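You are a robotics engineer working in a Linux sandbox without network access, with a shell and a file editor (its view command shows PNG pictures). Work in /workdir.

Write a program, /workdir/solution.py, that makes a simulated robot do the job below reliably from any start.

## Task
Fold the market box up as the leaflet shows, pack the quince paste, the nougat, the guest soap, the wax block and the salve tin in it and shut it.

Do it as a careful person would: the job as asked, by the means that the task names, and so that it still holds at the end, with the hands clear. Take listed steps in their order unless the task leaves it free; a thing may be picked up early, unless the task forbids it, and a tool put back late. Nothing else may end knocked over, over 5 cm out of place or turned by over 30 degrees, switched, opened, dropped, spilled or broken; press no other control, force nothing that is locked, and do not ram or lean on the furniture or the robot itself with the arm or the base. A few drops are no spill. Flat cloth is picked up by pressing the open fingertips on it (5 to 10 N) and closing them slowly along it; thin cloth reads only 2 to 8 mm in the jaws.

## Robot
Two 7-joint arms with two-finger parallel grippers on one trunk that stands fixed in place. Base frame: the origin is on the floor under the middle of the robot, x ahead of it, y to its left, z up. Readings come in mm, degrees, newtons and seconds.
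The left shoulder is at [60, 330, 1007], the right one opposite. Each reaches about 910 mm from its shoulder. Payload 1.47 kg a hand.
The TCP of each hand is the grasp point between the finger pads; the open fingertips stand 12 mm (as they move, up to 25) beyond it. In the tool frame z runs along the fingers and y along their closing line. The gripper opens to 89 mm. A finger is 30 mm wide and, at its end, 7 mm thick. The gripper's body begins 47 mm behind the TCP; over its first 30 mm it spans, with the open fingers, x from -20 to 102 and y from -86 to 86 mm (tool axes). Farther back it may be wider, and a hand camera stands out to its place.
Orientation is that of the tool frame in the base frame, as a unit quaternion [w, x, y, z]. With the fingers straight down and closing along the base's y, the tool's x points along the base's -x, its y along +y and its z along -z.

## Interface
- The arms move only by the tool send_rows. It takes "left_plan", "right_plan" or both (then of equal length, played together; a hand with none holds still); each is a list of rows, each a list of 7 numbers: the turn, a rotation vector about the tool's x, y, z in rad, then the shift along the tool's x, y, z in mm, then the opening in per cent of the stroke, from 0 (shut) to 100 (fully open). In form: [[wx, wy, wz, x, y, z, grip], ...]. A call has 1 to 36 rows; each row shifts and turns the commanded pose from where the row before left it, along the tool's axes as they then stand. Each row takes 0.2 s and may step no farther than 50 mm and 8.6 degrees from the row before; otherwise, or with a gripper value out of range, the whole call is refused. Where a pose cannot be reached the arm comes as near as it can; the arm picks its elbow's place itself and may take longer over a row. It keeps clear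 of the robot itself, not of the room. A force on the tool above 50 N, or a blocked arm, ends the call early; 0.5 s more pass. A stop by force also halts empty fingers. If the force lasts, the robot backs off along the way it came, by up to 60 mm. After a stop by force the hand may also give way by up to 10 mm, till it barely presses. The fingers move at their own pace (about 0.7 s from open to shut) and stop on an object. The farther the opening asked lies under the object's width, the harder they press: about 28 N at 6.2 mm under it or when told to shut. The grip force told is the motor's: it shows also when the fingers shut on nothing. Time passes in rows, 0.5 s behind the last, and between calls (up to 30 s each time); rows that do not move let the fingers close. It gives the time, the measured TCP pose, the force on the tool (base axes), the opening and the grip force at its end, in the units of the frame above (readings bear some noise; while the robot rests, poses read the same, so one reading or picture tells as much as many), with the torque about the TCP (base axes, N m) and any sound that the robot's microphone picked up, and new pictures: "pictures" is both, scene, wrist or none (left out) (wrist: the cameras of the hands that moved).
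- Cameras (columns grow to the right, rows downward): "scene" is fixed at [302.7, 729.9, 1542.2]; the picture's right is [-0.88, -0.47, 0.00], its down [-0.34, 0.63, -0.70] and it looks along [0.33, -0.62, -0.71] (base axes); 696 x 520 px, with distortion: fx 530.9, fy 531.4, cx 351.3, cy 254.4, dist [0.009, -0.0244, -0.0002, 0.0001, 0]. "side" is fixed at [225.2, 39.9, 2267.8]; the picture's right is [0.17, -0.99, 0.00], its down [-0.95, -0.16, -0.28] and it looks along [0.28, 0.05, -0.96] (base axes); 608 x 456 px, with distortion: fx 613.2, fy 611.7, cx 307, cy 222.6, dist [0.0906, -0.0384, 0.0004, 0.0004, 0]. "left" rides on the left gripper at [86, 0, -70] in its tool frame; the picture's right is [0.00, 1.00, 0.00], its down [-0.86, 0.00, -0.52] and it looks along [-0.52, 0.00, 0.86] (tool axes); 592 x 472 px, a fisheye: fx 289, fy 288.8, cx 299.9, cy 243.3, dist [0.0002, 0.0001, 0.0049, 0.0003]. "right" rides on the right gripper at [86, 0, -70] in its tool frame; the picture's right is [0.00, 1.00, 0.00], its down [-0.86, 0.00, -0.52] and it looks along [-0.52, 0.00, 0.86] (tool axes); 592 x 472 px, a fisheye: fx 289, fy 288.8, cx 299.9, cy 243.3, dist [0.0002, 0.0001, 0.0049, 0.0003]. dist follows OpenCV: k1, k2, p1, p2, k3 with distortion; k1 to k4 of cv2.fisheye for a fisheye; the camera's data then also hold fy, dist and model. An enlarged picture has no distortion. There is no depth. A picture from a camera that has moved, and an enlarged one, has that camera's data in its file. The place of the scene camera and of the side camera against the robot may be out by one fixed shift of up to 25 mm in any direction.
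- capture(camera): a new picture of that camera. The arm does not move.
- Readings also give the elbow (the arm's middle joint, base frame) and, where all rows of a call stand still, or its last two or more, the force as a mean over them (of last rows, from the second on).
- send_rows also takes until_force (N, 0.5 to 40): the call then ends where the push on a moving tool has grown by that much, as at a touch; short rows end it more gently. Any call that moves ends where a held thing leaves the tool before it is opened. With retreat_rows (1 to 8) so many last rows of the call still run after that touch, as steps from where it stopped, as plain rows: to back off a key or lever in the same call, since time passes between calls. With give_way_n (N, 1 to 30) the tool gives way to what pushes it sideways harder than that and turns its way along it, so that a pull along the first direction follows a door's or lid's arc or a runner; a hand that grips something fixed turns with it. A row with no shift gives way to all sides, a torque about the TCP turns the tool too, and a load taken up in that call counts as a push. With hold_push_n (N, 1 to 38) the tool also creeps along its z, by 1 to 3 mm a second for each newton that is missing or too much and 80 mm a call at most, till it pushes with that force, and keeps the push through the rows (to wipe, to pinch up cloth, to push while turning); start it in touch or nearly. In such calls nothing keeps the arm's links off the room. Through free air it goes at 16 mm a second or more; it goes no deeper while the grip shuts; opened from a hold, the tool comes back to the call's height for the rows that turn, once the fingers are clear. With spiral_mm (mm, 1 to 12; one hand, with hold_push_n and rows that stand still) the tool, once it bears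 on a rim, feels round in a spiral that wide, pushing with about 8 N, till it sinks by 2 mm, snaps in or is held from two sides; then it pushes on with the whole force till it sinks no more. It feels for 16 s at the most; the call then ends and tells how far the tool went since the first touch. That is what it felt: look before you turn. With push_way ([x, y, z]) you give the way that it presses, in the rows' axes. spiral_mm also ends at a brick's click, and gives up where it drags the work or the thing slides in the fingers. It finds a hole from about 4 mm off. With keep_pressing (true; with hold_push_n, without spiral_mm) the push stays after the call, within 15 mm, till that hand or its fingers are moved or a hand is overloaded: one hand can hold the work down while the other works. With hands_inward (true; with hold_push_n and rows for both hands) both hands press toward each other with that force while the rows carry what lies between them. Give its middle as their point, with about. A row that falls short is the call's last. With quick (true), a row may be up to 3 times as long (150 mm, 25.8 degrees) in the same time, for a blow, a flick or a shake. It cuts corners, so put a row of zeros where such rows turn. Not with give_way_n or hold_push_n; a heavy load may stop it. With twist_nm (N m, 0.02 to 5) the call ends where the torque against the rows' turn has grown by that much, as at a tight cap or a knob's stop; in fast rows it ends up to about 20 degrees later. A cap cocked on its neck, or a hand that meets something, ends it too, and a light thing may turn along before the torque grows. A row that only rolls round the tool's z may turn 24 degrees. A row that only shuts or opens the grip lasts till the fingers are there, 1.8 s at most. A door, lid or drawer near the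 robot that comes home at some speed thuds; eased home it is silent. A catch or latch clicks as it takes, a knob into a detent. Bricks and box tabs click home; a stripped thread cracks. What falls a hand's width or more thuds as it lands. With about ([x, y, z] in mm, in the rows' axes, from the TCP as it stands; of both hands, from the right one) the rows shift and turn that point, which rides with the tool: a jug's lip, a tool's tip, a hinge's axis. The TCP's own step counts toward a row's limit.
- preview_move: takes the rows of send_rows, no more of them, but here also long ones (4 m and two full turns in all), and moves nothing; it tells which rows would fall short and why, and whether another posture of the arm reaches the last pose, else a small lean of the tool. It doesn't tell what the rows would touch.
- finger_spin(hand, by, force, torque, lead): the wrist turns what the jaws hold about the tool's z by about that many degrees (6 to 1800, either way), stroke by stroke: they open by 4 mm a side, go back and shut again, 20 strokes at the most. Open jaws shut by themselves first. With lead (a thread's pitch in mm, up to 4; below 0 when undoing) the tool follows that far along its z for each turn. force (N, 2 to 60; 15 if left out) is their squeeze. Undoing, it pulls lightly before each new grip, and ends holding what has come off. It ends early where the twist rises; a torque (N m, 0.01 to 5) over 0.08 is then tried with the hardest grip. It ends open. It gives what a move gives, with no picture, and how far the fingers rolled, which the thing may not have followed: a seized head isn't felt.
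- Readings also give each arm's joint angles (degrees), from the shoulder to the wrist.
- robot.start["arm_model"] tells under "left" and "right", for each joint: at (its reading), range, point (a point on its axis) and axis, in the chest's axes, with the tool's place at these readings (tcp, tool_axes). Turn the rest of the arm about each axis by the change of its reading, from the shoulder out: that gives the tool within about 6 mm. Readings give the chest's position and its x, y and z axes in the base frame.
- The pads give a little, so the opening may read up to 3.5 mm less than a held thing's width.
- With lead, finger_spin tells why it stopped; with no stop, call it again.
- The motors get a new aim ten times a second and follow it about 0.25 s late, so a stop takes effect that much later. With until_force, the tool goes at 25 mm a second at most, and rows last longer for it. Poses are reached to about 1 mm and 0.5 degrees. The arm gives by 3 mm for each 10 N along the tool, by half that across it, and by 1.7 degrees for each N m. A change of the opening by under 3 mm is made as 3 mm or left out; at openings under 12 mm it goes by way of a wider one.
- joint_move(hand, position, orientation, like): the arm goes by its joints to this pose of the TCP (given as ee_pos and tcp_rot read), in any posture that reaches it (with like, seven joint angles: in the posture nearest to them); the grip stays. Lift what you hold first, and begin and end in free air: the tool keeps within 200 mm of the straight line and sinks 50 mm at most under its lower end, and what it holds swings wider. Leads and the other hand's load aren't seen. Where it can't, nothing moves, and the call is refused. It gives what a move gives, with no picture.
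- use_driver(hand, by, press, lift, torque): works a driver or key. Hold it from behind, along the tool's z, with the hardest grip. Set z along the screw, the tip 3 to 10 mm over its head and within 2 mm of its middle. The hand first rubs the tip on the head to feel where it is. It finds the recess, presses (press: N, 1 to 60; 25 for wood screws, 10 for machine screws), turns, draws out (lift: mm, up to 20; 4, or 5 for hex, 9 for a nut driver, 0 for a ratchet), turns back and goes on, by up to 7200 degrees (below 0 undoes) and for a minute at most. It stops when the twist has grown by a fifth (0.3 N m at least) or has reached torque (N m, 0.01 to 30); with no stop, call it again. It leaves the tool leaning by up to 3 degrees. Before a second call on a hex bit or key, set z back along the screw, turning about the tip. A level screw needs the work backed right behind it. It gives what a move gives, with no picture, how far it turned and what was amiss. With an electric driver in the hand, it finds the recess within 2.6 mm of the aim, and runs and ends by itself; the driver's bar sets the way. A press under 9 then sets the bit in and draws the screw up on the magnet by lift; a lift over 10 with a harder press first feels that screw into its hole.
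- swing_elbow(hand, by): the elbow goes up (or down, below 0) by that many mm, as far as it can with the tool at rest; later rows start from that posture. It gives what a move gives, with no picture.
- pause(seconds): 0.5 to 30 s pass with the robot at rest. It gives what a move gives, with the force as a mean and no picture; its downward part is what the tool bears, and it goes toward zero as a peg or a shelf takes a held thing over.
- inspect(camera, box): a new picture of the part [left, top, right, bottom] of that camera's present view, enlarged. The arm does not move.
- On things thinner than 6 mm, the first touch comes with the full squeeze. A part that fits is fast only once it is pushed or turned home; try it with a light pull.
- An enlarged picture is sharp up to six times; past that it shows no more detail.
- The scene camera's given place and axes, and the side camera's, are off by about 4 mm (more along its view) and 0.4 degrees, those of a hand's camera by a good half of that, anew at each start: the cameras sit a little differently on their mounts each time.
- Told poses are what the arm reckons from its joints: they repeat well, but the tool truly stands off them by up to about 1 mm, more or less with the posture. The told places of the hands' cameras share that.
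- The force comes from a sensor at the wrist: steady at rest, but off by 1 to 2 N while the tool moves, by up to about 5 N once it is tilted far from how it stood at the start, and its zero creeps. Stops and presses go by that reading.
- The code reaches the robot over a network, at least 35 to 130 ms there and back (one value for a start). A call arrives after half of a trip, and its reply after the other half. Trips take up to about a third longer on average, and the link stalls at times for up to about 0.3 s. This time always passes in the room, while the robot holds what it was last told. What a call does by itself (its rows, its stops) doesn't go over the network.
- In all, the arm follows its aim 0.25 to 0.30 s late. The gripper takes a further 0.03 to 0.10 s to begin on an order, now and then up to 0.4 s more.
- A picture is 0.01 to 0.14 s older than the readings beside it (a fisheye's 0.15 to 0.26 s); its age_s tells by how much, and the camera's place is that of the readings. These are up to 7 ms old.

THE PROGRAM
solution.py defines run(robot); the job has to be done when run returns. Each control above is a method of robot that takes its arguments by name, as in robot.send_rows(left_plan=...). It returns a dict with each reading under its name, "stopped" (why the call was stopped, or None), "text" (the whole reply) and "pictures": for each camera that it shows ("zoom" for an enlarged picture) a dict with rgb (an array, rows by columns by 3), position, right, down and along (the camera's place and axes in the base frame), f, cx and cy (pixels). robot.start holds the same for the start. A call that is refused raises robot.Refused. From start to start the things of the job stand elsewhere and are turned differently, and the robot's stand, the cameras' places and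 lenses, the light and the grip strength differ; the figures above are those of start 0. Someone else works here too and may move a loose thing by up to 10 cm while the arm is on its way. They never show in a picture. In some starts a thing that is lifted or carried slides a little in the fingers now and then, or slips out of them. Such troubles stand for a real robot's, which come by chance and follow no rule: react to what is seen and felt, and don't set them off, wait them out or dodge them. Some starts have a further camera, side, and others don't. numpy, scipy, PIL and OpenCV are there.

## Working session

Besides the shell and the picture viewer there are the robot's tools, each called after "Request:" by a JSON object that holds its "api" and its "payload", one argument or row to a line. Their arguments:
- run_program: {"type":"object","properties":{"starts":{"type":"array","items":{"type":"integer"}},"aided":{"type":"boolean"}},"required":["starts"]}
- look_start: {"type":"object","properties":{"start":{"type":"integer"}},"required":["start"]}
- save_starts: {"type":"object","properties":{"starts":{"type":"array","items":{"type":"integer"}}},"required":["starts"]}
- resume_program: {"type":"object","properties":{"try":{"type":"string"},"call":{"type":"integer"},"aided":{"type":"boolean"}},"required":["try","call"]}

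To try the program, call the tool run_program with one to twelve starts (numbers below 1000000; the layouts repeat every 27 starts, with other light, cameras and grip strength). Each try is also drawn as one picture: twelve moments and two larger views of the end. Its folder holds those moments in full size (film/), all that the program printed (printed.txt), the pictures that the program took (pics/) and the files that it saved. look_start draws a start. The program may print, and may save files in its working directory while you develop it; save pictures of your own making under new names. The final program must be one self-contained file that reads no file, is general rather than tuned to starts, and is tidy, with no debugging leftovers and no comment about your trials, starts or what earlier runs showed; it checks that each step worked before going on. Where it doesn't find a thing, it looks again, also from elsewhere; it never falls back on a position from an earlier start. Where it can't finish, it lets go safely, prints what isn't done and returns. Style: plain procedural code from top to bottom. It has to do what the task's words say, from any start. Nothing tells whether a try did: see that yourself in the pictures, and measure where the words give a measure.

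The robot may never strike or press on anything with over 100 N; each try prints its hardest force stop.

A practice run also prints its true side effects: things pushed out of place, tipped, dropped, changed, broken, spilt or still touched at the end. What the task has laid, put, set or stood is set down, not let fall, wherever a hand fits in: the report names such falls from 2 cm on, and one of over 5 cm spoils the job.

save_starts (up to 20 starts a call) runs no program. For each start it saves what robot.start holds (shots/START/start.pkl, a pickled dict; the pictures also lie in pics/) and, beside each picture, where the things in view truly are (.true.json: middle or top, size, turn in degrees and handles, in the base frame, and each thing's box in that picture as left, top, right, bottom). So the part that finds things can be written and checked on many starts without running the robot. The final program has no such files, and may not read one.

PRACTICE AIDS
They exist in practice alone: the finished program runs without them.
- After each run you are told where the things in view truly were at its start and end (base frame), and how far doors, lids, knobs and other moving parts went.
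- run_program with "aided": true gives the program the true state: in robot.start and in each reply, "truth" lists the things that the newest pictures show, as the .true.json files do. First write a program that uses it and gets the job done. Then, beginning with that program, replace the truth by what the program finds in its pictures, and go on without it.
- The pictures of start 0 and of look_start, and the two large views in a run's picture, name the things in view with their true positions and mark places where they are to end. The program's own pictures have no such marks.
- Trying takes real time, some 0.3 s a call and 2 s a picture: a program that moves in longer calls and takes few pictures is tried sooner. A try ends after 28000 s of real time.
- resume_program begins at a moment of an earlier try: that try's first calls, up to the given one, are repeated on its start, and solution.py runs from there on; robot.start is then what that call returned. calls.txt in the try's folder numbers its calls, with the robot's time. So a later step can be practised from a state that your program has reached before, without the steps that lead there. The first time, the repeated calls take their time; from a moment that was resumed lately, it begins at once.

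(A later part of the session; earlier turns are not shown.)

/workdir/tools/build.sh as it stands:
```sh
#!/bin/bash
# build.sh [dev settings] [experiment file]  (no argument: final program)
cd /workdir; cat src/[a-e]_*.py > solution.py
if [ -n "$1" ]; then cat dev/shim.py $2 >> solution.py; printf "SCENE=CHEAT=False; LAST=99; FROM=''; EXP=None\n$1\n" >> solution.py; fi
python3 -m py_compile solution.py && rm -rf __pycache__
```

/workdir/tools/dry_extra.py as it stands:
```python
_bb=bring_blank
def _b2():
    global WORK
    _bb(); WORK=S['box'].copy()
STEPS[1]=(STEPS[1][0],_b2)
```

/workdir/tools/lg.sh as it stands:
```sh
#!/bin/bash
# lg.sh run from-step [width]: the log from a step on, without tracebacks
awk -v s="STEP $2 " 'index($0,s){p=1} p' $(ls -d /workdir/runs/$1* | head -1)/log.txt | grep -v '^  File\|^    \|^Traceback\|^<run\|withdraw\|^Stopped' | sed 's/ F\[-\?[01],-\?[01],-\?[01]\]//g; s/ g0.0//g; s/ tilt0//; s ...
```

Request:
{"api": "run_program", "payload": {
  "starts": [192,195,199,201],
  "aided": true
}}

```text
start 192: the program ran to its end; ended at 341 s after 194 calls; force stops 0; side effects: none; picture: runs/084_start192/film.png
truly, at the start (base frame, mm): market box middle [601.0, 20.0, 741.0], turned 21.0 degrees; quince paste middle [695.0, -334.0, 750.0], turned -152.0 degrees; market box inside top [600.0, 22.0, 742.0], turned 21.0 degrees; nougat middle [876.0, -128.0, 750.0], turned 141.0 degrees; guest soap middle [528.0, -212.0, 750.0], turned 110.0 degrees; wax block middle [602.0, 415.0, 750.0], turned 79.0 degrees; salve tin middle [563.0, 552.0, 750.0], turned -7.0 degrees; market box left front ear middle [531.0, -110.0, 741.0], turned to -0.0 degrees (shut 90.0, open 0.0); market box left side middle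 [496.0, -19.0, 741.0], turned to 0.0 degrees (shut 90.0, open 0.0); market box left lid wing middle [437.0, 162.0, 741.0], turned to 0.0 degrees (shut 90.0, open 0.0); market box lid flap middle [502.0, 277.0, 741.0], turned to 0.0 degrees (shut 90.0, open 0.0); market box front wall middle [635.0, -69.0, 741.0], turned to -0.0 degrees (shut 90.0, open 0.0); market box wall top middle [645.0, -95.0, 741.0], turned to -0.0 degrees (shut 90.0, open 0.0); market box inner wall middle [655.0, -121.0, 741.0], turned to -0.0 degrees (shut 90.0, open 0.0); market box lid middle [533.0, 196.0, 741.0], turned to -0.0 degrees (shut 90.0, open 0.0); market box left back ear middle [462.0, 70.0, 741.0], turned to 0.0 degrees (shut 90.0, open 0.0)
truly, at the end (base frame, mm): market box middle [479.0, 51.0, 741.0], turned -86.0 degrees; quince paste middle [695.0, -334.0, 750.0], turned -152.0 degrees; market box inside top [481.0, 51.0, 742.0], turned -86.0 degrees; nougat middle [876.0, -128.0, 750.0], turned 141.0 degrees; guest soap middle [528.0, -212.0, 750.0], turned 110.0 degrees; wax block middle [602.0, 415.0, 750.0], turned 79.0 degrees; salve tin middle [563.0, 552.0, 750.0], turned -7.0 degrees; market box left side middle [474.0, 137.0, 767.0], turned to 90.0 degrees (shut 90.0, open 0.0); market box left front ear middle [408.0, 104.0, 766.0], turned to 89.6 degrees (shut 90.0, open 0.0); market box left lid wing middle [639.0, 143.0, 818.0], turned to 92.3 degrees (shut 90.0, open 0.0); market box left back ear middle [545.0, 114.0, 766.0], turned to 86.7 degrees (shut 90.0, open 0.0); market box wall top middle [411.0, 47.0, 792.0], turned to 82.9 degrees (shut 90.0, open 0.0); market box inner wall middle [415.0, 47.0, 768.0], turned to 96.2 degrees (shut 90.0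, open 0.0); market box front wall middle [409.0, 47.0, 767.0], turned to 89.5 degrees (shut 90.0, open 0.0); market box right side middle [485.0, -36.0, 767.0], turned to 88.9 degrees (shut 90.0, open 0.0); market box back wall middle [572.0, 57.0, 754.0], turned to 30.2 degrees (shut 90.0, open 0.0)
truly, parts that move: market box left front ear turns from 90 (shut) to 0 (open) degrees: -0 at the start, -3 to 168.2 on the way, 89.6 at the end; market box left side turns from 90 (shut) to 0 (open) degrees: 0 at the start, 0 to 137.5 on the way, 90 at the end; market box left lid wing turns from 90 (shut) to 0 (open) degrees: 0 at the start, -0.2 to 172 on the way, 92.3 at the end; market box lid flap turns from 90 (shut) to 0 (open) degrees: 0 at the start, 0 to 93.5 on the way, 45.2 at the end; market box front wall turns from 90 (shut) to 0 (open) degrees: -0 at the start, -0.7 to 90.8 on the way, 89.5 at the end; market box wall top turns from 90 (shut) to 0 (open) degrees: -0 at the start, -0.4 to 100 on the way, 82.9 at the end; market box inner wall turns from 90 (shut) to 0 (open) degrees: -0 at the start, -0.3 to 107.5 on the way, 96.2 at the end; market box lid turns from 90 (shut) to 0 (open) degrees: -0 at the start, -0.6 to 3.8 on the way, -0.4 at the end
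The box is folded, packed and shut.
wall 1257 sim 341

start 195: the program ran to its end; ended at 409 s after 230 calls; force stops 0; side effects: none; picture: runs/084_start195/film.png
truly, at the start (base frame, mm): market box middle [656.0, 75.0, 741.0], turned 27.0 degrees; quince paste middle [580.0, -202.0, 750.0], turned -120.0 degrees; market box inside top [656.0, 76.0, 742.0], turned 27.0 degrees; nougat middle [747.0, -216.0, 750.0], turned -113.0 degrees; guest soap middle [660.0, -256.0, 750.0], turned -81.0 degrees; wax block middle [583.0, 445.0, 750.0], turned -109.0 degrees; salve tin middle [841.0, 452.0, 750.0], turned -138.0 degrees; market box left lid wing middle [479.0, 199.0, 741.0], turned to 0.0 degrees (shut 90.0, open 0.0); market box left back ear middle [514.0, 109.0, 741.0], turned to 0.0 degrees (shut 90.0, open 0.0); market box left front ear middle [601.0, -62.0, 741.0], turned to -0.0 degrees (shut 90.0, open 0.0); market box lid middle [571.0, 242.0, 741.0], turned to 0.0 degrees (shut 90.0, open 0.0); market box lid flap middle [531.0, 319.0, 741.0], turned to 0.0 degrees (shut 90.0, open 0.0); market box back wall middle [613.0, 160.0, 741.0], turned to -0.0 degrees (shut 90.0, open 0.0); market box left side middle [557.0, 24.0, 741.0], turned to -0.0 degrees (shut 90.0, open 0.0); market box inner wall middle [726.0, -60.0, 741.0], turned to -0.0 degrees (shut 90.0, open 0.0); market box right lid wing middle [660.0, 291.0, 741.0], turned to 0.0 degrees (shut 90.0, open 0.0)
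truly, at the end (base frame, mm): market box middle [475.0, 40.0, 741.0], turned -91.0 degrees; quince paste middle [580.0, -202.0, 750.0], turned -120.0 degrees; market box inside top [476.0, 40.0, 742.0], turned -91.0 degrees; nougat middle [747.0, -216.0, 750.0], turned -113.0 degrees; guest soap middle [660.0, -256.0, 750.0], turned -81.0 degrees; wax block middle [583.0, 445.0, 750.0], turned -109.0 degrees; salve tin middle [841.0, 452.0, 750.0], turned -138.0 degrees; market box left side middle [476.0, 126.0, 767.0], turned to 90.0 degrees (shut 90.0, open 0.0); market box left front ear middle [407.0, 98.0, 766.0], turned to 89.6 degrees (shut 90.0, open 0.0); market box left lid wing middle [641.0, 119.0, 818.0], turned to 93.4 degrees (shut 90.0, open 0.0); market box left back ear middle [544.0, 98.0, 766.0], turned to 87.1 degrees (shut 90.0, open 0.0); market box wall top middle [407.0, 41.0, 792.0], turned to 83.6 degrees (shut 90.0, open 0.0); market box right side middle [474.0, -47.0, 767.0], turned to 88.9 degrees (shut 90.0, open 0.0); market box inner wall middle [410.0, 41.0, 768.0], turned to 95.5 degrees (shut 90.0, open 0.0); market box front wall middle [404.0, 41.0, 767.0], turned to 89.5 degrees (shut 90.0, open 0.0); market box right front ear middle [406.0, -17.0, 767.0], turned to 89.6 degrees (shut 90.0, open 0.0)
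truly, parts that move: market box left lid wing turns from 90 (shut) to 0 (open) degrees: 0 at the start, -0.2 to 172 on the way, 93.4 at the end; market box left back ear turns from 90 (shut) to 0 (open) degrees: 0 at the start, -6.9 to 169.4 on the way, 87.1 at the end; market box left front ear turns from 90 (shut) to 0 (open) degrees: -0 at the start, -6.9 to 167.8 on the way, 89.6 at the end; market box lid turns from 90 (shut) to 0 (open) degrees: 0 at the start, -0.6 to 4.1 on the way, -0.5 at the end; market box lid flap turns from 90 (shut) to 0 (open) degrees: 0 at the start, 0 to 93 on the way, 44.4 at the end; market box back wall turns from 90 (shut) to 0 (open) degrees: -0 at the start, -1.8 to 90.5 on the way, 30.1 at the end; market box left side turns from 90 (shut) to 0 (open) degrees: -0 at the start, -0.1 to 139.9 on the way, 90 at the end; market box inner wall turns from 90 (shut) to 0 (open) degrees: -0 at the start, -0.3 to 108.1 on the way, 95.5 at the end
The box is folded, packed and shut.
wall 1427 sim 409

start 199: the program ran to its end; ended at 372 s after 210 calls; force stops 0; side effects: none; picture: runs/084_start199/film.png
truly, at the start (base frame, mm): market box middle [639.0, -112.0, 741.0], turned -3.0 degrees; quince paste middle [496.0, -286.0, 750.0], turned -117.0 degrees; market box inside top [640.0, -110.0, 742.0], turned -3.0 degrees; nougat middle [603.0, -422.0, 750.0], turned 12.0 degrees; guest soap middle [598.0, -340.0, 750.0], turned -175.0 degrees; wax block middle [639.0, 272.0, 750.0], turned -41.0 degrees; salve tin middle [524.0, 319.0, 750.0], turned 171.0 degrees; market box left lid wing middle [550.0, 85.0, 741.0], turned to 0.0 degrees (shut 90.0, open 0.0); market box left back ear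 middle [534.0, -10.0, 741.0], turned to 0.0 degrees (shut 90.0, open 0.0); market box lid flap middle [656.0, 162.0, 741.0], turned to 0.0 degrees (shut 90.0, open 0.0); market box lid middle [651.0, 75.0, 741.0], turned to 0.0 degrees (shut 90.0, open 0.0); market box left front ear middle [522.0, -202.0, 741.0], turned to -0.0 degrees (shut 90.0, open 0.0); market box inner wall middle [630.0, -263.0, 741.0], turned to -0.0 degrees (shut 90.0, open 0.0); market box back wall middle [645.0, -16.0, 741.0], turned to -0.0 degrees (shut 90.0, open 0.0); market box left side middle [528.0, -105.0, 741.0], turned to -0.0 degrees (shut 90.0, open 0.0); market box wall top middle [632.0, -236.0, 741.0], turned to -0.0 degrees (shut 90.0, open 0.0)
truly, at the end (base frame, mm): market box middle [476.0, 28.0, 741.0], turned -88.0 degrees; quince paste middle [528.0, -500.0, 750.0], turned 156.0 degrees; market box inside top [477.0, 28.0, 742.0], turned -88.0 degrees; nougat middle [603.0, -422.0, 750.0], turned 12.0 degrees; guest soap middle [598.0, -340.0, 750.0], turned -175.0 degrees; wax block middle [639.0, 272.0, 750.0], turned -41.0 degrees; salve tin middle [524.0, 319.0, 750.0], turned 171.0 degrees; market box left side middle [473.0, 114.0, 767.0], turned to 90.3 degrees (shut 90.0, open 0.0); market box left front ear middle [406.0, 82.0, 766.0], turned to 89.6 degrees (shut 90.0, open 0.0); market box left lid wing middle [639.0, 115.0, 817.0], turned to 92.7 degrees (shut 90.0, open 0.0); market box left back ear middle [542.0, 89.0, 766.0], turned to 89.2 degrees (shut 90.0, open 0.0); market box right side middle [479.0, -59.0, 767.0], turned to 88.9 degrees (shut 90.0, open 0.0); market box wall top middle [408.0, 26.0, 792.0], turned to 83.3 degrees (shut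 90.0, open 0.0); market box right front ear middle [410.0, -32.0, 767.0], turned to 89.6 degrees (shut 90.0, open 0.0); market box inner wall middle [411.0, 26.0, 768.0], turned to 95.9 degrees (shut 90.0, open 0.0); market box front wall middle [405.0, 26.0, 767.0], turned to 89.5 degrees (shut 90.0, open 0.0)
truly, parts that move: market box left lid wing turns from 90 (shut) to 0 (open) degrees: 0 at the start, -0.2 to 172 on the way, 92.7 at the end; market box left back ear turns from 90 (shut) to 0 (open) degrees: 0 at the start, -6.1 to 169.5 on the way, 89.2 at the end; market box lid flap turns from 90 (shut) to 0 (open) degrees: 0 at the start, 0 to 91.8 on the way, 43.7 at the end; market box lid turns from 90 (shut) to 0 (open) degrees: 0 at the start, -0.6 to 4.9 on the way, -0.5 at the end; market box left front ear turns from 90 (shut) to 0 (open) degrees: -0 at the start, -6.2 to 169.5 on the way, 89.6 at the end; market box inner wall turns from 90 (shut) to 0 (open) degrees: -0 at the start, -0 to 108 on the way, 95.9 at the end; market box back wall turns from 90 (shut) to 0 (open) degrees: -0 at the start, -1.8 to 90.5 on the way, 29.7 at the end; market box left side turns from 90 (shut) to 0 (open) degrees: -0 at the start, -0 to 139.5 on the way, 90.3 at the end
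The box is folded, packed and shut.
wall 1324 sim 372

start 201: the program ran to its end; ended at 375 s after 205 calls; force stops 0; side effects: none; picture: runs/084_start201/film.png
truly, at the start (base frame, mm): market box middle [653.0, 74.0, 741.0], turned 31.0 degrees; quince paste middle [563.0, -210.0, 750.0], turned 101.0 degrees; market box inside top [652.0, 75.0, 742.0], turned 31.0 degrees; nougat middle [693.0, -190.0, 750.0], turned 17.0 degrees; guest soap middle [697.0, -341.0, 750.0], turned 135.0 degrees; wax block middle [899.0, 391.0, 750.0], turned 7.0 degrees; salve tin middle [586.0, 478.0, 750.0], turned 147.0 degrees; market box left front ear middle [607.0, -67.0, 741.0], turned to -0.0 degrees (shut 90.0, open 0.0); market box left side middle [557.0, 16.0, 741.0], turned to 0.0 degrees (shut 90.0, open 0.0); market box left lid wing middle [467.0, 185.0, 741.0], turned to 0.0 degrees (shut 90.0, open 0.0); market box left back ear middle [508.0, 98.0, 741.0], turned to 0.0 degrees (shut 90.0, open 0.0); market box lid middle [556.0, 234.0, 741.0], turned to -0.0 degrees (shut 90.0, open 0.0); market box lid flap middle [511.0, 309.0, 741.0], turned to 0.0 degrees (shut 90.0, open 0.0); market box front wall middle [702.0, -9.0, 741.0], turned to -0.0 degrees (shut 90.0, open 0.0); market box back wall middle [603.0, 156.0, 741.0], turned to -0.0 degrees (shut 90.0, open 0.0); market box wall top middle [717.0, -33.0, 741.0], turned to -0.0 degrees (shut 90.0, open 0.0)
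truly, at the end (base frame, mm): market box middle [524.0, 3.0, 741.0], turned -87.0 degrees; quince paste middle [574.0, -319.0, 750.0], turned 89.0 degrees; market box inside top [526.0, 3.0, 742.0], turned -87.0 degrees; nougat middle [657.0, -236.0, 750.0], turned 12.0 degrees; guest soap middle [697.0, -341.0, 750.0], turned 135.0 degrees; wax block middle [899.0, 391.0, 750.0], turned 7.0 degrees; salve tin middle [586.0, 478.0, 750.0], turned 147.0 degrees; market box left side middle [520.0, 89.0, 767.0], turned to 90.1 degrees (shut 90.0, open 0.0); market box right side middle [528.0, -84.0, 767.0], turned to 88.9 degrees (shut 90.0, open 0.0); market box left front ear middle [454.0, 56.0, 766.0], turned to 89.6 degrees (shut 90.0, open 0.0); market box right front ear middle [459.0, -58.0, 767.0], turned to 89.6 degrees (shut 90.0, open 0.0); market box left back ear middle [590.0, 65.0, 766.0], turned to 87.6 degrees (shut 90.0, open 0.0); market box left lid wing middle [685.0, 92.0, 818.0], turned to 92.7 degrees (shut 90.0, open 0.0); market box wall top middle [456.0, 0.0, 792.0], turned to 82.9 degrees (shut 90.0, open 0.0); market box right back ear middle [596.0, -53.0, 767.0], turned to 86.6 degrees (shut 90.0, open 0.0); market box inner wall middle [460.0, 0.0, 768.0], turned to 96.2 degrees (shut 90.0, open 0.0)
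truly, parts that move: market box left front ear turns from 90 (shut) to 0 (open) degrees: -0 at the start, -5.7 to 169.5 on the way, 89.6 at the end; market box left side turns from 90 (shut) to 0 (open) degrees: 0 at the start, -7.2 to 139.1 on the way, 90.1 at the end; market box left lid wing turns from 90 (shut) to 0 (open) degrees: 0 at the start, 0 to 172 on the way, 92.7 at the end; market box left back ear turns from 90 (shut) to 0 (open) degrees: 0 at the start, -5.7 to 169.9 on the way, 87.6 at the end; market box lid turns from 90 (shut) to 0 (open) degrees: -0 at the start, -0.7 to 4 on the way, -0.7 at the end; market box lid flap turns from 90 (shut) to 0 (open) degrees: 0 at the start, 0 to 93.4 on the way, 44.8 at the end; market box front wall turns from 90 (shut) to 0 (open) degrees: -0 at the start, -0.8 to 90.9 on the way, 89.5 at the end; market box back wall turns from 90 (shut) to 0 (open) degrees: -0 at the start, -1.8 to 90.5 on the way, 30.2 at the end
The box is folded, packed and shut.
wall 1339 sim 375
```

```bash
cd /workdir && for s in 192 195 199 201; do echo == $s; grep "heard\|A try\|Stuck" runs/084_start$s/log.txt | cut -c1-170; done; bash tools/lg.sh 084_start201 7 150; for s in 192 195 199; do bash tools/lg.sh 084_start$s 7 150 | grep "lay_wing" | grep -o "F\[[-0-9,]*\]" | tr '\n' ' '; echo; done
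```

```text
== 192
#131 218s tabs_home R[30,-66,55] F[1,1,3] g0.0 heard: click, click | stopped in row 5 (right hand): touch
== 195
#168 279s tabs_home R[29,-67,53] F[1,0,2] g0.0 heard: click, click | stopped in row 5 (right hand): touch
== 199
#148 251s tabs_home R[30,-67,54] F[1,-1,2] g0.0 heard: click, click | stopped in row 5 (right hand): touch
== 201
#142 248s tabs_home R[30,-67,54] F[2,-2,2] g0.0 heard: click, click | stopped in row 5 (right hand): touch
==== STEP 7 fold_wings after call 171  wall 1116
#172 303s lay_wing L[-22,124,125] g54.1 R[161,194,45] F[2,0,-1] 
#173 305s lay_wing R[107,195,12] F[2,0,-1] 
#174 308s lay_wing L[-20,186,17] F[0,-4,12] g55.6 
#175 309s lay_wing L[-20,188,11] F[0,-3,13] g55.3 
#176 312s lay_wing R[105,194,22] F[4,1,-4] 
#177 315s lay_wing R[45,194,11] F[1,1,2] 
#178 316s lay_wing R[46,195,7] F[1,-1,2] row 5 (right hand): touch
#179 319s lay_wing R[120,195,89] 
#180 321s wing_in L[-169,150,139] 
#181 326s tray_down R[3,8,8] 
#182 327s fly_high L[-100,84,250] R[99,77,252] 
#184 330s unwind 
#185 331s unwind 
   fit @overview L25 0.78 [522.9, 7.9, -88.7] z740.3 moved [2.0, 3.7, -1.1] err(0.1,-1.1,0.3) 
   fit @bent L25 0.79 [522.9, 7.9, -88.7] z740.3 moved [0.0, -0.0, 0.0] err(0.1,-1.1,0.3) 
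   scan L25 right wing 92 true 93.0
#188 337s lay_wing L[-161,195,46] R[22,124,126] g54.1 
#189 339s lay_wing L[-107,195,12] 
#190 342s lay_wing R[21,186,17] F[1,-3,11] g55.6 
#191 344s lay_wing R[21,187,11] F[1,-3,12] g55.6 
#192 346s lay_wing L[-107,194,22] F[-3,1,-3] 
#193 349s lay_wing L[-46,195,11] F[0,0,2] 
#194 351s lay_wing L[-46,196,7] F[1,0,2] row 5 (left hand): touch
#195 354s lay_wing L[-120,195,90] 
#196 356s wing_in R[169,150,139] 
#197 361s tray_down L[-5,8,8] 
#198 363s fly_high L[-99,83,250] R[101,78,250] 
#199 364s unwind 
   fit @overview L26 0.78 [522.7, 3.3, -87.2] z740.3 moved [-0.2, -4.6, 1.5] err(-0.4,-1.3,-0.2) 
   fit @bent L26 0.79 [522.7, 3.3, -87.2] z740.3 moved [-0.0, -0.0, 0.0] err(-0.4,-1.3,-0.2) 
   scan L26 left wing 92 true 92.7
The box is folded, packed and shut.
#202 368s put_down L[-101,86,249] g13.9 
#204 372s put_down R[98,76,250] g13.9 
wall 1339 sim 375
F[1,-3,12] F[-1,-2,3] F[-2,-3,15] F[3,-1,-3] F[0,0,2] F[1,-1,2] F[2,-4,13] F[2,-3,13] F[-4,1,-3] F[-1,-1,3] 
F[0,-1,12] F[-1,-3,16] F[2,1,-3] F[1,0,3] F[2,-5,12] F[1,-3,12] F[-4,1,-2] F[-2,0,3] F[-1,0,3] 
F[0,-2,10] F[0,-4,13] F[3,1,-3] F[0,0,2] F[0,0,2] F[2,-4,13] F[2,-3,14] F[-4,-1,-3] F[0,-1,2] F[1,-1,2] 
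```

```bash
cd /workdir && for s in 192 195 199 201; do echo == $s; awk '/STEP 4 /{p=1} /STEP 7 /{p=0} p' runs/084_start$s/log.txt | grep "fit\|squeeze_front\|tabs_home\|scan" | sed 's/ [lr][bf]e=[0-9/]*//g; s/\[[0-9.]*, [-0-9.]*, [-0-9.]*\] z7[0-9.]*//; s/ F\[-\?[01],-\?[01],-\?[01]\]//g; s/ g0.0//g; s/ tilt0//' | cut -c1-130 | awk -v s=$s 's==195 || /fit/ && $4<0.7 || /click/'; done
```

```text
== 192
#131 218s tabs_home R[30,-66,55] F[1,1,3] heard: click, click | stopped in row 5 (right hand): touch
   fit @bent L21 0.63  moved [-0.0, 1.6, 1.1] err(-2.1,-1.8,1.1) tilt1 
   fit @back_up L21 0.65  moved [0.5, -0.1, -0.2] err(-2.0,-1.3,1.0) tilt1 
   fit @bent L22 0.69  moved [1.3, 1.1, 0.7] err(-1.1,-1.8,0.7) 
== 195
#161 269s squeeze_front R[49,-69,13] F[2,0,-1] g8.0 
#162 271s squeeze_front R[48,-68,11] F[7,-4,12] g8.0 
#163 272s squeeze_front R[47,-68,6] g13.1 
#164 274s squeeze_front R[47,-68,90] g30.4 
   fit @front_over L24 0.78  moved [0.0, -0.2, -0.1] err(1.8,-0.7,-0.3) inner=99/95 rim=80/85
#166 276s tabs_home R[40,-69,80] 
#167 278s tabs_home R[31,-68,63] 
#168 279s tabs_home R[29,-67,53] F[1,0,2] heard: click, click | stopped in row 5 (right hand): touch
#169 280s tabs_home R[51,-76,89] 
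   fit @tabs_home L25 0.83  moved [0.8, -0.0, -0.2] err(1.9,0.1,-0.4) tilt1 
   fit @hold_tray L26 0.61  moved [-0.5, 3.4, 0.2] err(-1.5,-0.4,-0.3) tilt1 
   fit @bent L27 0.61  moved [-0.1, -0.6, 0.4] err(0.1,-0.5,0.2) tilt1 
   scan L27 back 32 true 32.4
   fit @back_up L27 0.64  moved [1.0, -0.3, -0.3] err(0.4,0.4,-0.1) tilt1 
   fit @bent L28 0.77  moved [0.2, -1.2, -0.1] err(0.6,-1.4,-0.2) 
   scan L28 flap 40 true 93.0 OLD
== 199
#148 251s tabs_home R[30,-67,54] F[1,-1,2] heard: click, click | stopped in row 5 (right hand): touch
   fit @hold_tray L23 0.68  moved [-0.2, 0.1, 0.4] err(0.5,0.4,0.1) 
   fit @bent L24 0.68  moved [-0.1, -0.5, 0.2] err(0.1,1.3,0.3) tilt1 
== 201
#142 248s tabs_home R[30,-67,54] F[2,-2,2] heard: click, click | stopped in row 5 (right hand): touch
   fit @bent L23 0.63  moved [-0.5, 1.3, 0.9] err(-1.3,-1.1,0.3) tilt1 
   fit @back_up L23 0.67  moved [0.8, -0.2, -0.2] err(-1.0,-0.3,0.1) tilt1 
```

```bash
cd /workdir && tools/build.sh && awk 'length>120' solution.py; python3 tools/dry.py 0 6 2>&1 | tail -5; cp solution.py bak/solution_v5.py; rm -rf bak/src_085; cp -r src bak/src_085; wc solution.py
```

```text
0 x407 y40 n 276 t377 jm 5 | 
6 x451 y40 n 288 t385 jm 6 | 
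 1908 11118 82134 solution.py
```

Request:
{"api": "run_program", "payload": {
  "starts": [209,210,211,212,213,214,215,216,217,218,219,220]
}}

```text
start 209: the program ran to its end; ended at 286 s after 203 calls; force stops 0; side effects: none; picture: runs/085_start209/film.png
truly, at the start (base frame, mm): market box middle [619.0, -78.0, 741.0], turned 4.0 degrees; quince paste middle [655.0, -290.0, 750.0], turned -158.0 degrees; market box inside top [619.0, -76.0, 742.0], turned 4.0 degrees; nougat middle [726.0, -388.0, 750.0], turned 97.0 degrees; guest soap middle [780.0, -294.0, 750.0], turned -112.0 degrees; wax block middle [674.0, 285.0, 750.0], turned 173.0 degrees; salve tin middle [833.0, 276.0, 750.0], turned 157.0 degrees
truly, at the end (base frame, mm): market box middle [607.0, -36.0, 741.0], turned -11.0 degrees; quince paste middle [623.0, -320.0, 750.0], turned -176.0 degrees; market box inside top [607.0, -34.0, 743.0], turned -11.0 degrees; nougat middle [726.0, -388.0, 750.0], turned 97.0 degrees; guest soap middle [780.0, -294.0, 750.0], turned -112.0 degrees; wax block middle [700.0, 317.0, 750.0], turned 176.0 degrees; salve tin middle [833.0, 276.0, 750.0], turned 157.0 degrees; market box left lid wing middle [542.0, 170.0, 741.0], turned to -0.0 degrees (shut 90.0, open 0.0); market box inner wall middle [579.0, -185.0, 741.0], turned to -0.0 degrees (shut 90.0, open 0.0); market box wall top middle [584.0, -158.0, 741.0], turned to -0.0 degrees (shut 90.0, open 0.0); market box left front ear middle [479.0, -111.0, 740.0], turned to -1.4 degrees (shut 90.0, open 0.0); market box lid flap middle [657.0, 234.0, 741.0], turned to 0.0 degrees (shut 90.0, open 0.0); market box front wall middle [589.0, -130.0, 741.0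], turned to 0.2 degrees (shut 90.0, open 0.0); market box left back ear middle [514.0, 78.0, 741.0], turned to 0.2 degrees (shut 90.0, open 0.0); market box lid middle [641.0, 149.0, 741.0], turned to 0.2 degrees (shut 90.0, open 0.0); market box right front ear middle [698.0, -151.0, 741.0], turned to 0.2 degrees (shut 90.0, open 0.0)
truly, parts that move: market box inner wall turns from 90 (shut) to 0 (open) degrees: -0 at the start, -0 to -0 on the way, -0 at the end; market box wall top turns from 90 (shut) to 0 (open) degrees: -0 at the start, -0 to -0 on the way, -0 at the end; market box lid flap turns from 90 (shut) to 0 (open) degrees: 0 at the start, 0 to 0 on the way, 0 at the end; market box front wall turns from 90 (shut) to 0 (open) degrees: -0 at the start, -0 to 0.2 on the way, 0.2 at the end; market box lid turns from 90 (shut) to 0 (open) degrees: 0 at the start, 0 to 0.2 on the way, 0.2 at the end; market box left front ear turns from 90 (shut) to 0 (open) degrees: -0 at the start, -5.9 to -0 on the way, -1.4 at the end; market box left side turns from 90 (shut) to 0 (open) degrees: -0 at the start, -1 to -0 on the way, -0.9 at the end; market box right lid wing turns from 90 (shut) to 0 (open) degrees: 0 at the start, 0 to 0.2 on the way, 0.2 at the end
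Stopped: the blank could not be brought to the table's edge. Not done: bringing the blank to the table's edge, folding up the side walls, folding in the ears, folding and locking the front wall, folding up the back wall, folding the lid's flap, folding the lid's wings, setting the box back on the table, packing the goods, shutting the box.

start 210: the program ran to its end; ended at 522 s after 286 calls; force stops 0; side effects: none; picture: runs/085_start210/film.png
truly, at the start (base frame, mm): market box middle [627.0, -2.0, 741.0], turned 7.0 degrees; quince paste middle [481.0, -327.0, 750.0], turned -11.0 degrees; market box inside top [627.0, 0.0, 742.0], turned 7.0 degrees; nougat middle [467.0, -208.0, 750.0], turned -80.0 degrees; guest soap middle [733.0, -286.0, 750.0], turned 112.0 degrees; wax block middle [436.0, 228.0, 750.0], turned 88.0 degrees; salve tin middle [486.0, 382.0, 750.0], turned -36.0 degrees; market box left lid wing middle [503.0, 175.0, 741.0], turned to 0.0 degrees (shut 90.0, open 0.0); market box left back ear middle [505.0, 79.0, 741.0], turned to 0.0 degrees (shut 90.0, open 0.0); market box inner wall middle [646.0, -153.0, 741.0], turned to -0.0 degrees (shut 90.0, open 0.0); market box left front ear middle [529.0, -112.0, 741.0], turned to -0.0 degrees (shut 90.0, open 0.0); market box wall top middle [642.0, -125.0, 741.0], turned to -0.0 degrees (shut 90.0, open 0.0); market box left side middle [517.0, -15.0, 741.0], turned to -0.0 degrees (shut 90.0, open 0.0); market box lid middle [605.0, 184.0, 741.0], turned to 0.0 degrees (shut 90.0, open 0.0); market box front wall middle [639.0, -97.0, 741.0], turned to -0.0 degrees (shut 90.0, open 0.0); market box back wall middle [616.0, 93.0, 741.0], turned to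 -0.0 degrees (shut 90.0, open 0.0)
truly, at the end (base frame, mm): market box middle [529.0, -16.0, 741.0], turned -1.0 degrees; quince paste middle [568.0, -46.0, 752.0], turned 178.0 degrees; market box inside top [529.0, -15.0, 742.0], turned -1.0 degrees; nougat middle [489.0, -46.0, 752.0], turned 3.0 degrees; guest soap middle [530.0, 14.0, 752.0], turned -91.0 degrees; market box wall top middle [528.0, -84.0, 792.0], turned to 84.7 degrees (shut 90.0, open 0.0); market box left front ear middle [471.0, -83.0, 766.0], turned to 89.6 degrees (shut 90.0, open 0.0); market box front wall middle [528.0, -87.0, 767.0], turned to 89.5 degrees (shut 90.0, open 0.0); market box inner wall middle [528.0, -81.0, 767.0], turned to 94.4 degrees (shut 90.0, open 0.0); market box lid flap middle [528.0, -77.0, 768.0], turned to 86.3 degrees (shut 90.0, open 0.0); market box left back ear middle [472.0, 53.0, 766.0], turned to 89.5 degrees (shut 90.0, open 0.0); market box right front ear middle [585.0, -85.0, 767.0], turned to 89.6 degrees (shut 90.0, open 0.0); market box back wall middle [531.0, 55.0, 767.0], turned to 87.7 degrees (shut 90.0, open 0.0); market box left side middle [443.0, -15.0, 767.0], turned to 90.0 degrees (shut 90.0, open 0.0); market box left lid wing middle [448.0, -11.0, 771.0], turned to 93.4 degrees (shut 90.0, open 0.0); market box right back ear middle [589.0, 51.0, 767.0], turned to 89.7 degrees (shut 90.0, open 0.0)
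truly, parts that move: market box left lid wing turns from 90 (shut) to 0 (open) degrees: 0 at the start, -0.1 to 172 on the way, 93.4 at the end; market box left back ear turns from 90 (shut) to 0 (open) degrees: 0 at the start, -3.3 to 170.1 on the way, 89.5 at the end; market box inner wall turns from 90 (shut) to 0 (open) degrees: -0 at the start, -0 to 107.9 on the way, 94.4 at the end; market box left front ear turns from 90 (shut) to 0 (open) degrees: -0 at the start, -3.4 to 168 on the way, 89.6 at the end; market box wall top turns from 90 (shut) to 0 (open) degrees: -0 at the start, -0.1 to 100.1 on the way, 84.7 at the end; market box left side turns from 90 (shut) to 0 (open) degrees: -0 at the start, -0.1 to 137.7 on the way, 90 at the end; market box lid turns from 90 (shut) to 0 (open) degrees: 0 at the start, -0.8 to 93.5 on the way, 93.5 at the end; market box front wall turns from 90 (shut) to 0 (open) degrees: -0 at the start, -0.7 to 90.9 on the way, 89.5 at the end
The box is folded, packed and shut.

start 211: the program ran to its end; ended at 519 s after 306 calls; force stops 0; side effects: none; picture: runs/085_start211/film.png
truly, at the start (base frame, mm): market box middle [579.0, -10.0, 741.0], turned -36.0 degrees; quince paste middle [622.0, -434.0, 750.0], turned 136.0 degrees; market box inside top [580.0, -9.0, 742.0], turned -36.0 degrees; nougat middle [560.0, -324.0, 750.0], turned 0.0 degrees; guest soap middle [656.0, -347.0, 750.0], turned 98.0 degrees; wax block middle [504.0, 235.0, 750.0], turned 160.0 degrees; salve tin middle [640.0, 364.0, 750.0], turned -109.0 degrees; market box inner wall middle [490.0, -133.0, 741.0], turned to 0.0 degrees (shut 90.0, open 0.0); market box wall top middle [506.0, -110.0,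 741.0], turned to 0.0 degrees (shut 90.0, open 0.0); market box left side middle [489.0, 56.0, 741.0], turned to -0.0 degrees (shut 90.0, open 0.0); market box right front ear middle [612.0, -154.0, 741.0], turned to -0.0 degrees (shut 90.0, open 0.0); market box left back ear middle [545.0, 133.0, 741.0], turned to 0.0 degrees (shut 90.0, open 0.0); market box front wall middle [523.0, -88.0, 741.0], turned to 0.0 degrees (shut 90.0, open 0.0); market box left front ear middle [432.0, -23.0, 741.0], turned to 0.0 degrees (shut 90.0, open 0.0); market box left lid wing middle [609.0, 204.0, 741.0], turned to 0.0 degrees (shut 90.0, open 0.0); market box back wall middle [635.0, 68.0, 741.0], turned to -0.0 degrees (shut 90.0, open 0.0)
truly, at the end (base frame, mm): market box middle [525.0, -17.0, 741.0], turned 0.0 degrees; quince paste middle [565.0, -47.0, 752.0], turned -1.0 degrees; market box inside top [525.0, -15.0, 742.0], turned 0.0 degrees; nougat middle [486.0, -45.0, 752.0], turned 177.0 degrees; guest soap middle [528.0, 11.0, 752.0], turned -90.0 degrees; wax block middle [472.0, 8.0, 752.0], turned 176.0 degrees; salve tin middle [578.0, 7.0, 752.0], turned -111.0 degrees; market box wall top middle [525.0, -85.0, 792.0], turned to 84.4 degrees (shut 90.0, open 0.0); market box left front ear middle [468.0, -85.0, 766.0], turned to 89.6 degrees (shut 90.0, open 0.0); market box front wall middle [525.0, -87.0, 767.0], turned to 89.5 degrees (shut 90.0, open 0.0); market box inner wall middle [525.0, -81.0, 767.0], turned to 94.7 degrees (shut 90.0, open 0.0); market box lid flap middle [525.0, -77.0, 767.0], turned to 85.7 degrees (shut 90.0, open 0.0); market box left back ear middle [466.0, 51.0, 766.0], turned to 89.5 degrees (shut 90.0, open 0.0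); market box right front ear middle [583.0, -84.0, 767.0], turned to 89.6 degrees (shut 90.0, open 0.0); market box back wall middle [525.0, 55.0, 767.0], turned to 87.7 degrees (shut 90.0, open 0.0); market box right back ear middle [583.0, 52.0, 767.0], turned to 89.7 degrees (shut 90.0, open 0.0)
truly, parts that move: market box inner wall turns from 90 (shut) to 0 (open) degrees: 0 at the start, 0 to 108 on the way, 94.7 at the end; market box wall top turns from 90 (shut) to 0 (open) degrees: 0 at the start, 0 to 99.8 on the way, 84.4 at the end; market box left side turns from 90 (shut) to 0 (open) degrees: -0 at the start, -0 to 139.6 on the way, 90.1 at the end; market box right front ear turns from 90 (shut) to 0 (open) degrees: -0 at the start, -4.3 to 167 on the way, 89.6 at the end; market box left back ear turns from 90 (shut) to 0 (open) degrees: 0 at the start, -6.3 to 171.9 on the way, 89.5 at the end; market box front wall turns from 90 (shut) to 0 (open) degrees: 0 at the start, -0.7 to 90.8 on the way, 89.5 at the end; market box left front ear turns from 90 (shut) to 0 (open) degrees: 0 at the start, -6.3 to 168 on the way, 89.6 at the end; market box left lid wing turns from 90 (shut) to 0 (open) degrees: 0 at the start, -0.1 to 172 on the way, 92.3 at the end
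The box is folded, packed and shut.

start 212: the program ran to its end; ended at 591 s after 355 calls; force stops 0; side effects: none; picture: runs/085_start212/film.png
truly, at the start (base frame, mm): market box middle [618.0, 95.0, 741.0], turned 23.0 degrees; quince paste middle [576.0, -149.0, 750.0], turned -27.0 degrees; market box inside top [618.0, 96.0, 742.0], turned 23.0 degrees; nougat middle [509.0, -261.0, 750.0], turned 107.0 degrees; guest soap middle [778.0, -129.0, 750.0], turned -74.0 degrees; wax block middle [619.0, 484.0, 750.0], turned 98.0 degrees; salve tin middle [779.0, 349.0, 750.0], turned 79.0 degrees; market box left front ear middle [553.0, -38.0, 741.0], turned to -0.0 degrees (shut 90.0, open 0.0); market box left side middle [516.0, 51.0, 741.0], turned to -0.0 degrees (shut 90.0, open 0.0); market box wall top middle [667.0, -20.0, 741.0], turned to -0.0 degrees (shut 90.0, open 0.0); market box left lid wing middle [451.0, 231.0, 741.0], turned to 0.0 degrees (shut 90.0, open 0.0); market box inner wall middle [677.0, -45.0, 741.0], turned to -0.0 degrees (shut 90.0, open 0.0); market box front wall middle [656.0, 6.0, 741.0], turned to -0.0 degrees (shut 90.0, open 0.0); market box left back ear middle [479.0, 139.0, 741.0], turned to 0.0 degrees (shut 90.0, open 0.0); market box lid middle [546.0, 267.0, 741.0], turned to -0.0 degrees (shut 90.0, open 0.0); market box back wall middle [581.0, 183.0, 741.0], turned to -0.0 degrees (shut 90.0, open 0.0)
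truly, at the end (base frame, mm): market box middle [575.0, -17.0, 741.0], turned -1.0 degrees; quince paste middle [613.0, -45.0, 752.0], turned 179.0 degrees; market box inside top [575.0, -15.0, 742.0], turned -1.0 degrees; nougat middle [535.0, -44.0, 752.0], turned -1.0 degrees; guest soap middle [577.0, 12.0, 752.0], turned 88.0 degrees; wax block middle [524.0, 8.0, 752.0], turned 57.0 degrees; salve tin middle [632.0, 4.0, 752.0], turned 73.0 degrees; market box left front ear middle [517.0, -84.0, 766.0], turned to 89.6 degrees (shut 90.0, open 0.0); market box wall top middle [574.0, -85.0, 792.0], turned to 84.1 degrees (shut 90.0, open 0.0); market box front wall middle [574.0, -88.0, 767.0], turned to 89.5 degrees (shut 90.0, open 0.0); market box inner wall middle [574.0, -81.0, 767.0], turned to 95.0 degrees (shut 90.0, open 0.0); market box lid flap middle [574.0, -77.0, 769.0], turned to 86.7 degrees (shut 90.0, open 0.0); market box left back ear middle [517.0, 52.0, 766.0], turned to 89.5 degrees (shut 90.0, open 0.0); market box back wall middle [576.0, 55.0, 767.0], turned to 87.6 degrees (shut 90.0, open 0.0); market box right front ear middle [631.0, -86.0, 767.0], turned to 89.6 degrees (shut 90.0, open 0.0); market box left side middle [489.0, -15.0, 767.0], turned to 90.0 degrees (shut 90.0, open 0.0)
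truly, parts that move: market box left front ear turns from 90 (shut) to 0 (open) degrees: -0 at the start, -7.8 to 171.5 on the way, 89.6 at the end; market box left side turns from 90 (shut) to 0 (open) degrees: -0 at the start, -2.9 to 139.5 on the way, 90 at the end; market box wall top turns from 90 (shut) to 0 (open) degrees: -0 at the start, -0.1 to 99.7 on the way, 84.1 at the end; market box left lid wing turns from 90 (shut) to 0 (open) degrees: 0 at the start, -0.1 to 172 on the way, 92.9 at the end; market box inner wall turns from 90 (shut) to 0 (open) degrees: -0 at the start, -0.1 to 108.5 on the way, 95 at the end; market box front wall turns from 90 (shut) to 0 (open) degrees: -0 at the start, -0.8 to 91 on the way, 89.5 at the end; market box left back ear turns from 90 (shut) to 0 (open) degrees: 0 at the start, -6.2 to 170.4 on the way, 89.5 at the end; market box lid turns from 90 (shut) to 0 (open) degrees: -0 at the start, -0.7 to 93.1 on the way, 93.1 at the end
The box is folded, packed and shut.

start 213: the program ran to its end; ended at 573 s after 328 calls; force stops 0; side effects: none; picture: runs/085_start213/film.png
truly, at the start (base frame, mm): market box middle [566.0, -119.0, 741.0], turned 24.0 degrees; quince paste middle [455.0, -293.0, 750.0], turned -73.0 degrees; market box inside top [565.0, -118.0, 742.0], turned 24.0 degrees; nougat middle [531.0, -404.0, 750.0], turned -94.0 degrees; guest soap middle [776.0, -381.0, 750.0], turned -41.0 degrees; wax block middle [569.0, 231.0, 750.0], turned -166.0 degrees; salve tin middle [642.0, 333.0, 750.0], turned 149.0 degrees; market box lid flap middle [454.0, 131.0, 741.0], turned to 0.0 degrees (shut 90.0, open 0.0); market box lid middle [489.0, 52.0, 741.0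], turned to -0.0 degrees (shut 90.0, open 0.0); market box left lid wing middle [395.0, 13.0, 741.0], turned to 0.0 degrees (shut 90.0, open 0.0); market box right lid wing middle [580.0, 96.0, 741.0], turned to 0.0 degrees (shut 90.0, open 0.0); market box back wall middle [527.0, -32.0, 741.0], turned to -0.0 degrees (shut 90.0, open 0.0); market box left front ear middle [504.0, -253.0, 741.0], turned to -0.0 degrees (shut 90.0, open 0.0); market box left back ear middle [425.0, -78.0, 741.0], turned to 0.0 degrees (shut 90.0, open 0.0); market box right back ear middle [628.0, 13.0, 741.0], turned to 0.0 degrees (shut 90.0, open 0.0); market box left side middle [464.0, -165.0, 741.0], turned to -0.0 degrees (shut 90.0, open 0.0)
truly, at the end (base frame, mm): market box middle [526.0, -17.0, 741.0], turned -1.0 degrees; quince paste middle [565.0, -47.0, 752.0], turned -1.0 degrees; market box inside top [526.0, -16.0, 742.0], turned -1.0 degrees; nougat middle [486.0, -44.0, 752.0], turned 180.0 degrees; guest soap middle [527.0, 11.0, 752.0], turned -91.0 degrees; wax block middle [475.0, 7.0, 752.0], turned 177.0 degrees; salve tin middle [578.0, 6.0, 752.0], turned 142.0 degrees; market box wall top middle [525.0, -85.0, 792.0], turned to 84.3 degrees (shut 90.0, open 0.0); market box left front ear middle [468.0, -84.0, 766.0], turned to 89.6 degrees (shut 90.0, open 0.0); market box front wall middle [525.0, -88.0, 767.0], turned to 89.5 degrees (shut 90.0, open 0.0); market box inner wall middle [525.0, -82.0, 767.0], turned to 94.8 degrees (shut 90.0, open 0.0); market box lid flap middle [525.0, -78.0, 770.0], turned to 87.0 degrees (shut 90.0, open 0.0); market box left back ear middle [468.0, 51.0, 766.0], turned to 89.5 degrees (shut 90.0, open 0.0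); market box right front ear middle [582.0, -86.0, 767.0], turned to 89.6 degrees (shut 90.0, open 0.0); market box back wall middle [526.0, 55.0, 767.0], turned to 87.6 degrees (shut 90.0, open 0.0); market box left lid wing middle [444.0, -13.0, 772.0], turned to 92.3 degrees (shut 90.0, open 0.0)
truly, parts that move: market box lid flap turns from 90 (shut) to 0 (open) degrees: 0 at the start, 0 to 104.3 on the way, 87 at the end; market box lid turns from 90 (shut) to 0 (open) degrees: -0 at the start, -0.6 to 92.8 on the way, 92.8 at the end; market box left lid wing turns from 90 (shut) to 0 (open) degrees: 0 at the start, -0.1 to 172 on the way, 92.3 at the end; market box right lid wing turns from 90 (shut) to 0 (open) degrees: 0 at the start, 0 to 172 on the way, 92.3 at the end; market box back wall turns from 90 (shut) to 0 (open) degrees: -0 at the start, -1.8 to 90.5 on the way, 87.6 at the end; market box left front ear turns from 90 (shut) to 0 (open) degrees: -0 at the start, -5.8 to 168.3 on the way, 89.6 at the end; market box left back ear turns from 90 (shut) to 0 (open) degrees: 0 at the start, -3.3 to 169.7 on the way, 89.5 at the end; market box right back ear turns from 90 (shut) to 0 (open) degrees: 0 at the start, -4.9 to 171.2 on the way, 89.6 at the end
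The box is folded, packed and shut.

start 214: the program ran to its end; ended at 525 s after 306 calls; force stops 0; side effects: none; picture: runs/085_start214/film.png
truly, at the start (base frame, mm): market box middle [588.0, 154.0, 741.0], turned -158.0 degrees; quince paste middle [433.0, -95.0, 750.0], turned -101.0 degrees; market box inside top [588.0, 153.0, 742.0], turned -158.0 degrees; nougat middle [447.0, -215.0, 750.0], turned -50.0 degrees; guest soap middle [691.0, -235.0, 750.0], turned 102.0 degrees; wax block middle [737.0, 335.0, 750.0], turned -62.0 degrees; salve tin middle [519.0, 494.0, 750.0], turned 31.0 degrees; market box right front ear middle [448.0, 202.0, 741.0], turned to -0.0 degrees (shut 90.0, open 0.0); market box inner wall middle [531.0, 295.0, 741.0], turned to -0.0 degrees (shut 90.0, open 0.0); market box wall top middle [541.0, 269.0, 741.0], turned to -0.0 degrees (shut 90.0, open 0.0); market box right side middle [484.0, 113.0, 741.0], turned to -0.0 degrees (shut 90.0, open 0.0); market box front wall middle [552.0, 243.0, 741.0], turned to -0.0 degrees (shut 90.0, open 0.0); market box right back ear middle [521.0, 24.0, 741.0], turned to 0.0 degrees (shut 90.0, open 0.0); market box right lid wing middle [566.0, -60.0, 741.0], turned to 0.0 degrees (shut 90.0, open 0.0); market box left front ear middle [655.0, 286.0, 741.0], turned to -0.0 degrees (shut 90.0, open 0.0); market box back wall middle [624.0, 65.0, 741.0], turned to -0.0 degrees (shut 90.0, open 0.0)
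truly, at the end (base frame, mm): market box middle [476.0, -14.0, 741.0], turned 1.0 degrees; quince paste middle [515.0, -41.0, 752.0], turned 0.0 degrees; market box inside top [476.0, -13.0, 742.0], turned 1.0 degrees; nougat middle [437.0, -45.0, 752.0], turned -177.0 degrees; guest soap middle [478.0, 16.0, 752.0], turned -90.0 degrees; wax block middle [423.0, 11.0, 752.0], turned -61.0 degrees; salve tin middle [528.0, 10.0, 752.0], turned 13.0 degrees; market box wall top middle [477.0, -82.0, 792.0], turned to 83.8 degrees (shut 90.0, open 0.0); market box left front ear middle [420.0, -83.0, 766.0], turned to 89.6 degrees (shut 90.0, open 0.0); market box front wall middle [477.0, -85.0, 767.0], turned to 89.5 degrees (shut 90.0, open 0.0); market box inner wall middle [477.0, -79.0, 768.0], turned to 95.3 degrees (shut 90.0, open 0.0); market box lid flap middle [477.0, -75.0, 771.0], turned to 87.6 degrees (shut 90.0, open 0.0); market box right front ear middle [534.0, -82.0, 767.0], turned to 89.6 degrees (shut 90.0, open 0.0); market box back wall middle [475.0, 57.0, 767.0], turned to 87.6 degrees (shut 90.0, open 0.0); market box left back ear middle [417.0, 53.0, 766.0], turned to 90.1 degrees (shut 90.0, open 0.0); market box right back ear middle [534.0, 54.0, 767.0], turned to 90.0 degrees (shut 90.0, open 0.0)
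truly, parts that move: market box right front ear turns from 90 (shut) to 0 (open) degrees: -0 at the start, -6 to 165.8 on the way, 89.6 at the end; market box inner wall turns from 90 (shut) to 0 (open) degrees: -0 at the start, -0 to 108.6 on the way, 95.3 at the end; market box wall top turns from 90 (shut) to 0 (open) degrees: -0 at the start, -0 to 99.4 on the way, 83.8 at the end; market box right side turns from 90 (shut) to 0 (open) degrees: -0 at the start, -0 to 139.4 on the way, 88.9 at the end; market box front wall turns from 90 (shut) to 0 (open) degrees: -0 at the start, -0.7 to 90.8 on the way, 89.5 at the end; market box right back ear turns from 90 (shut) to 0 (open) degrees: 0 at the start, -6 to 168.2 on the way, 90 at the end; market box right lid wing turns from 90 (shut) to 0 (open) degrees: 0 at the start, -0.1 to 172 on the way, 92.7 at the end; market box left front ear turns from 90 (shut) to 0 (open) degrees: -0 at the start, -3.6 to 167.9 on the way, 89.6 at the end
The box is folded, packed and shut.

start 215: the program ran to its end; ended at 567 s after 313 calls; force stops 0; side effects: none; picture: runs/085_start215/film.png
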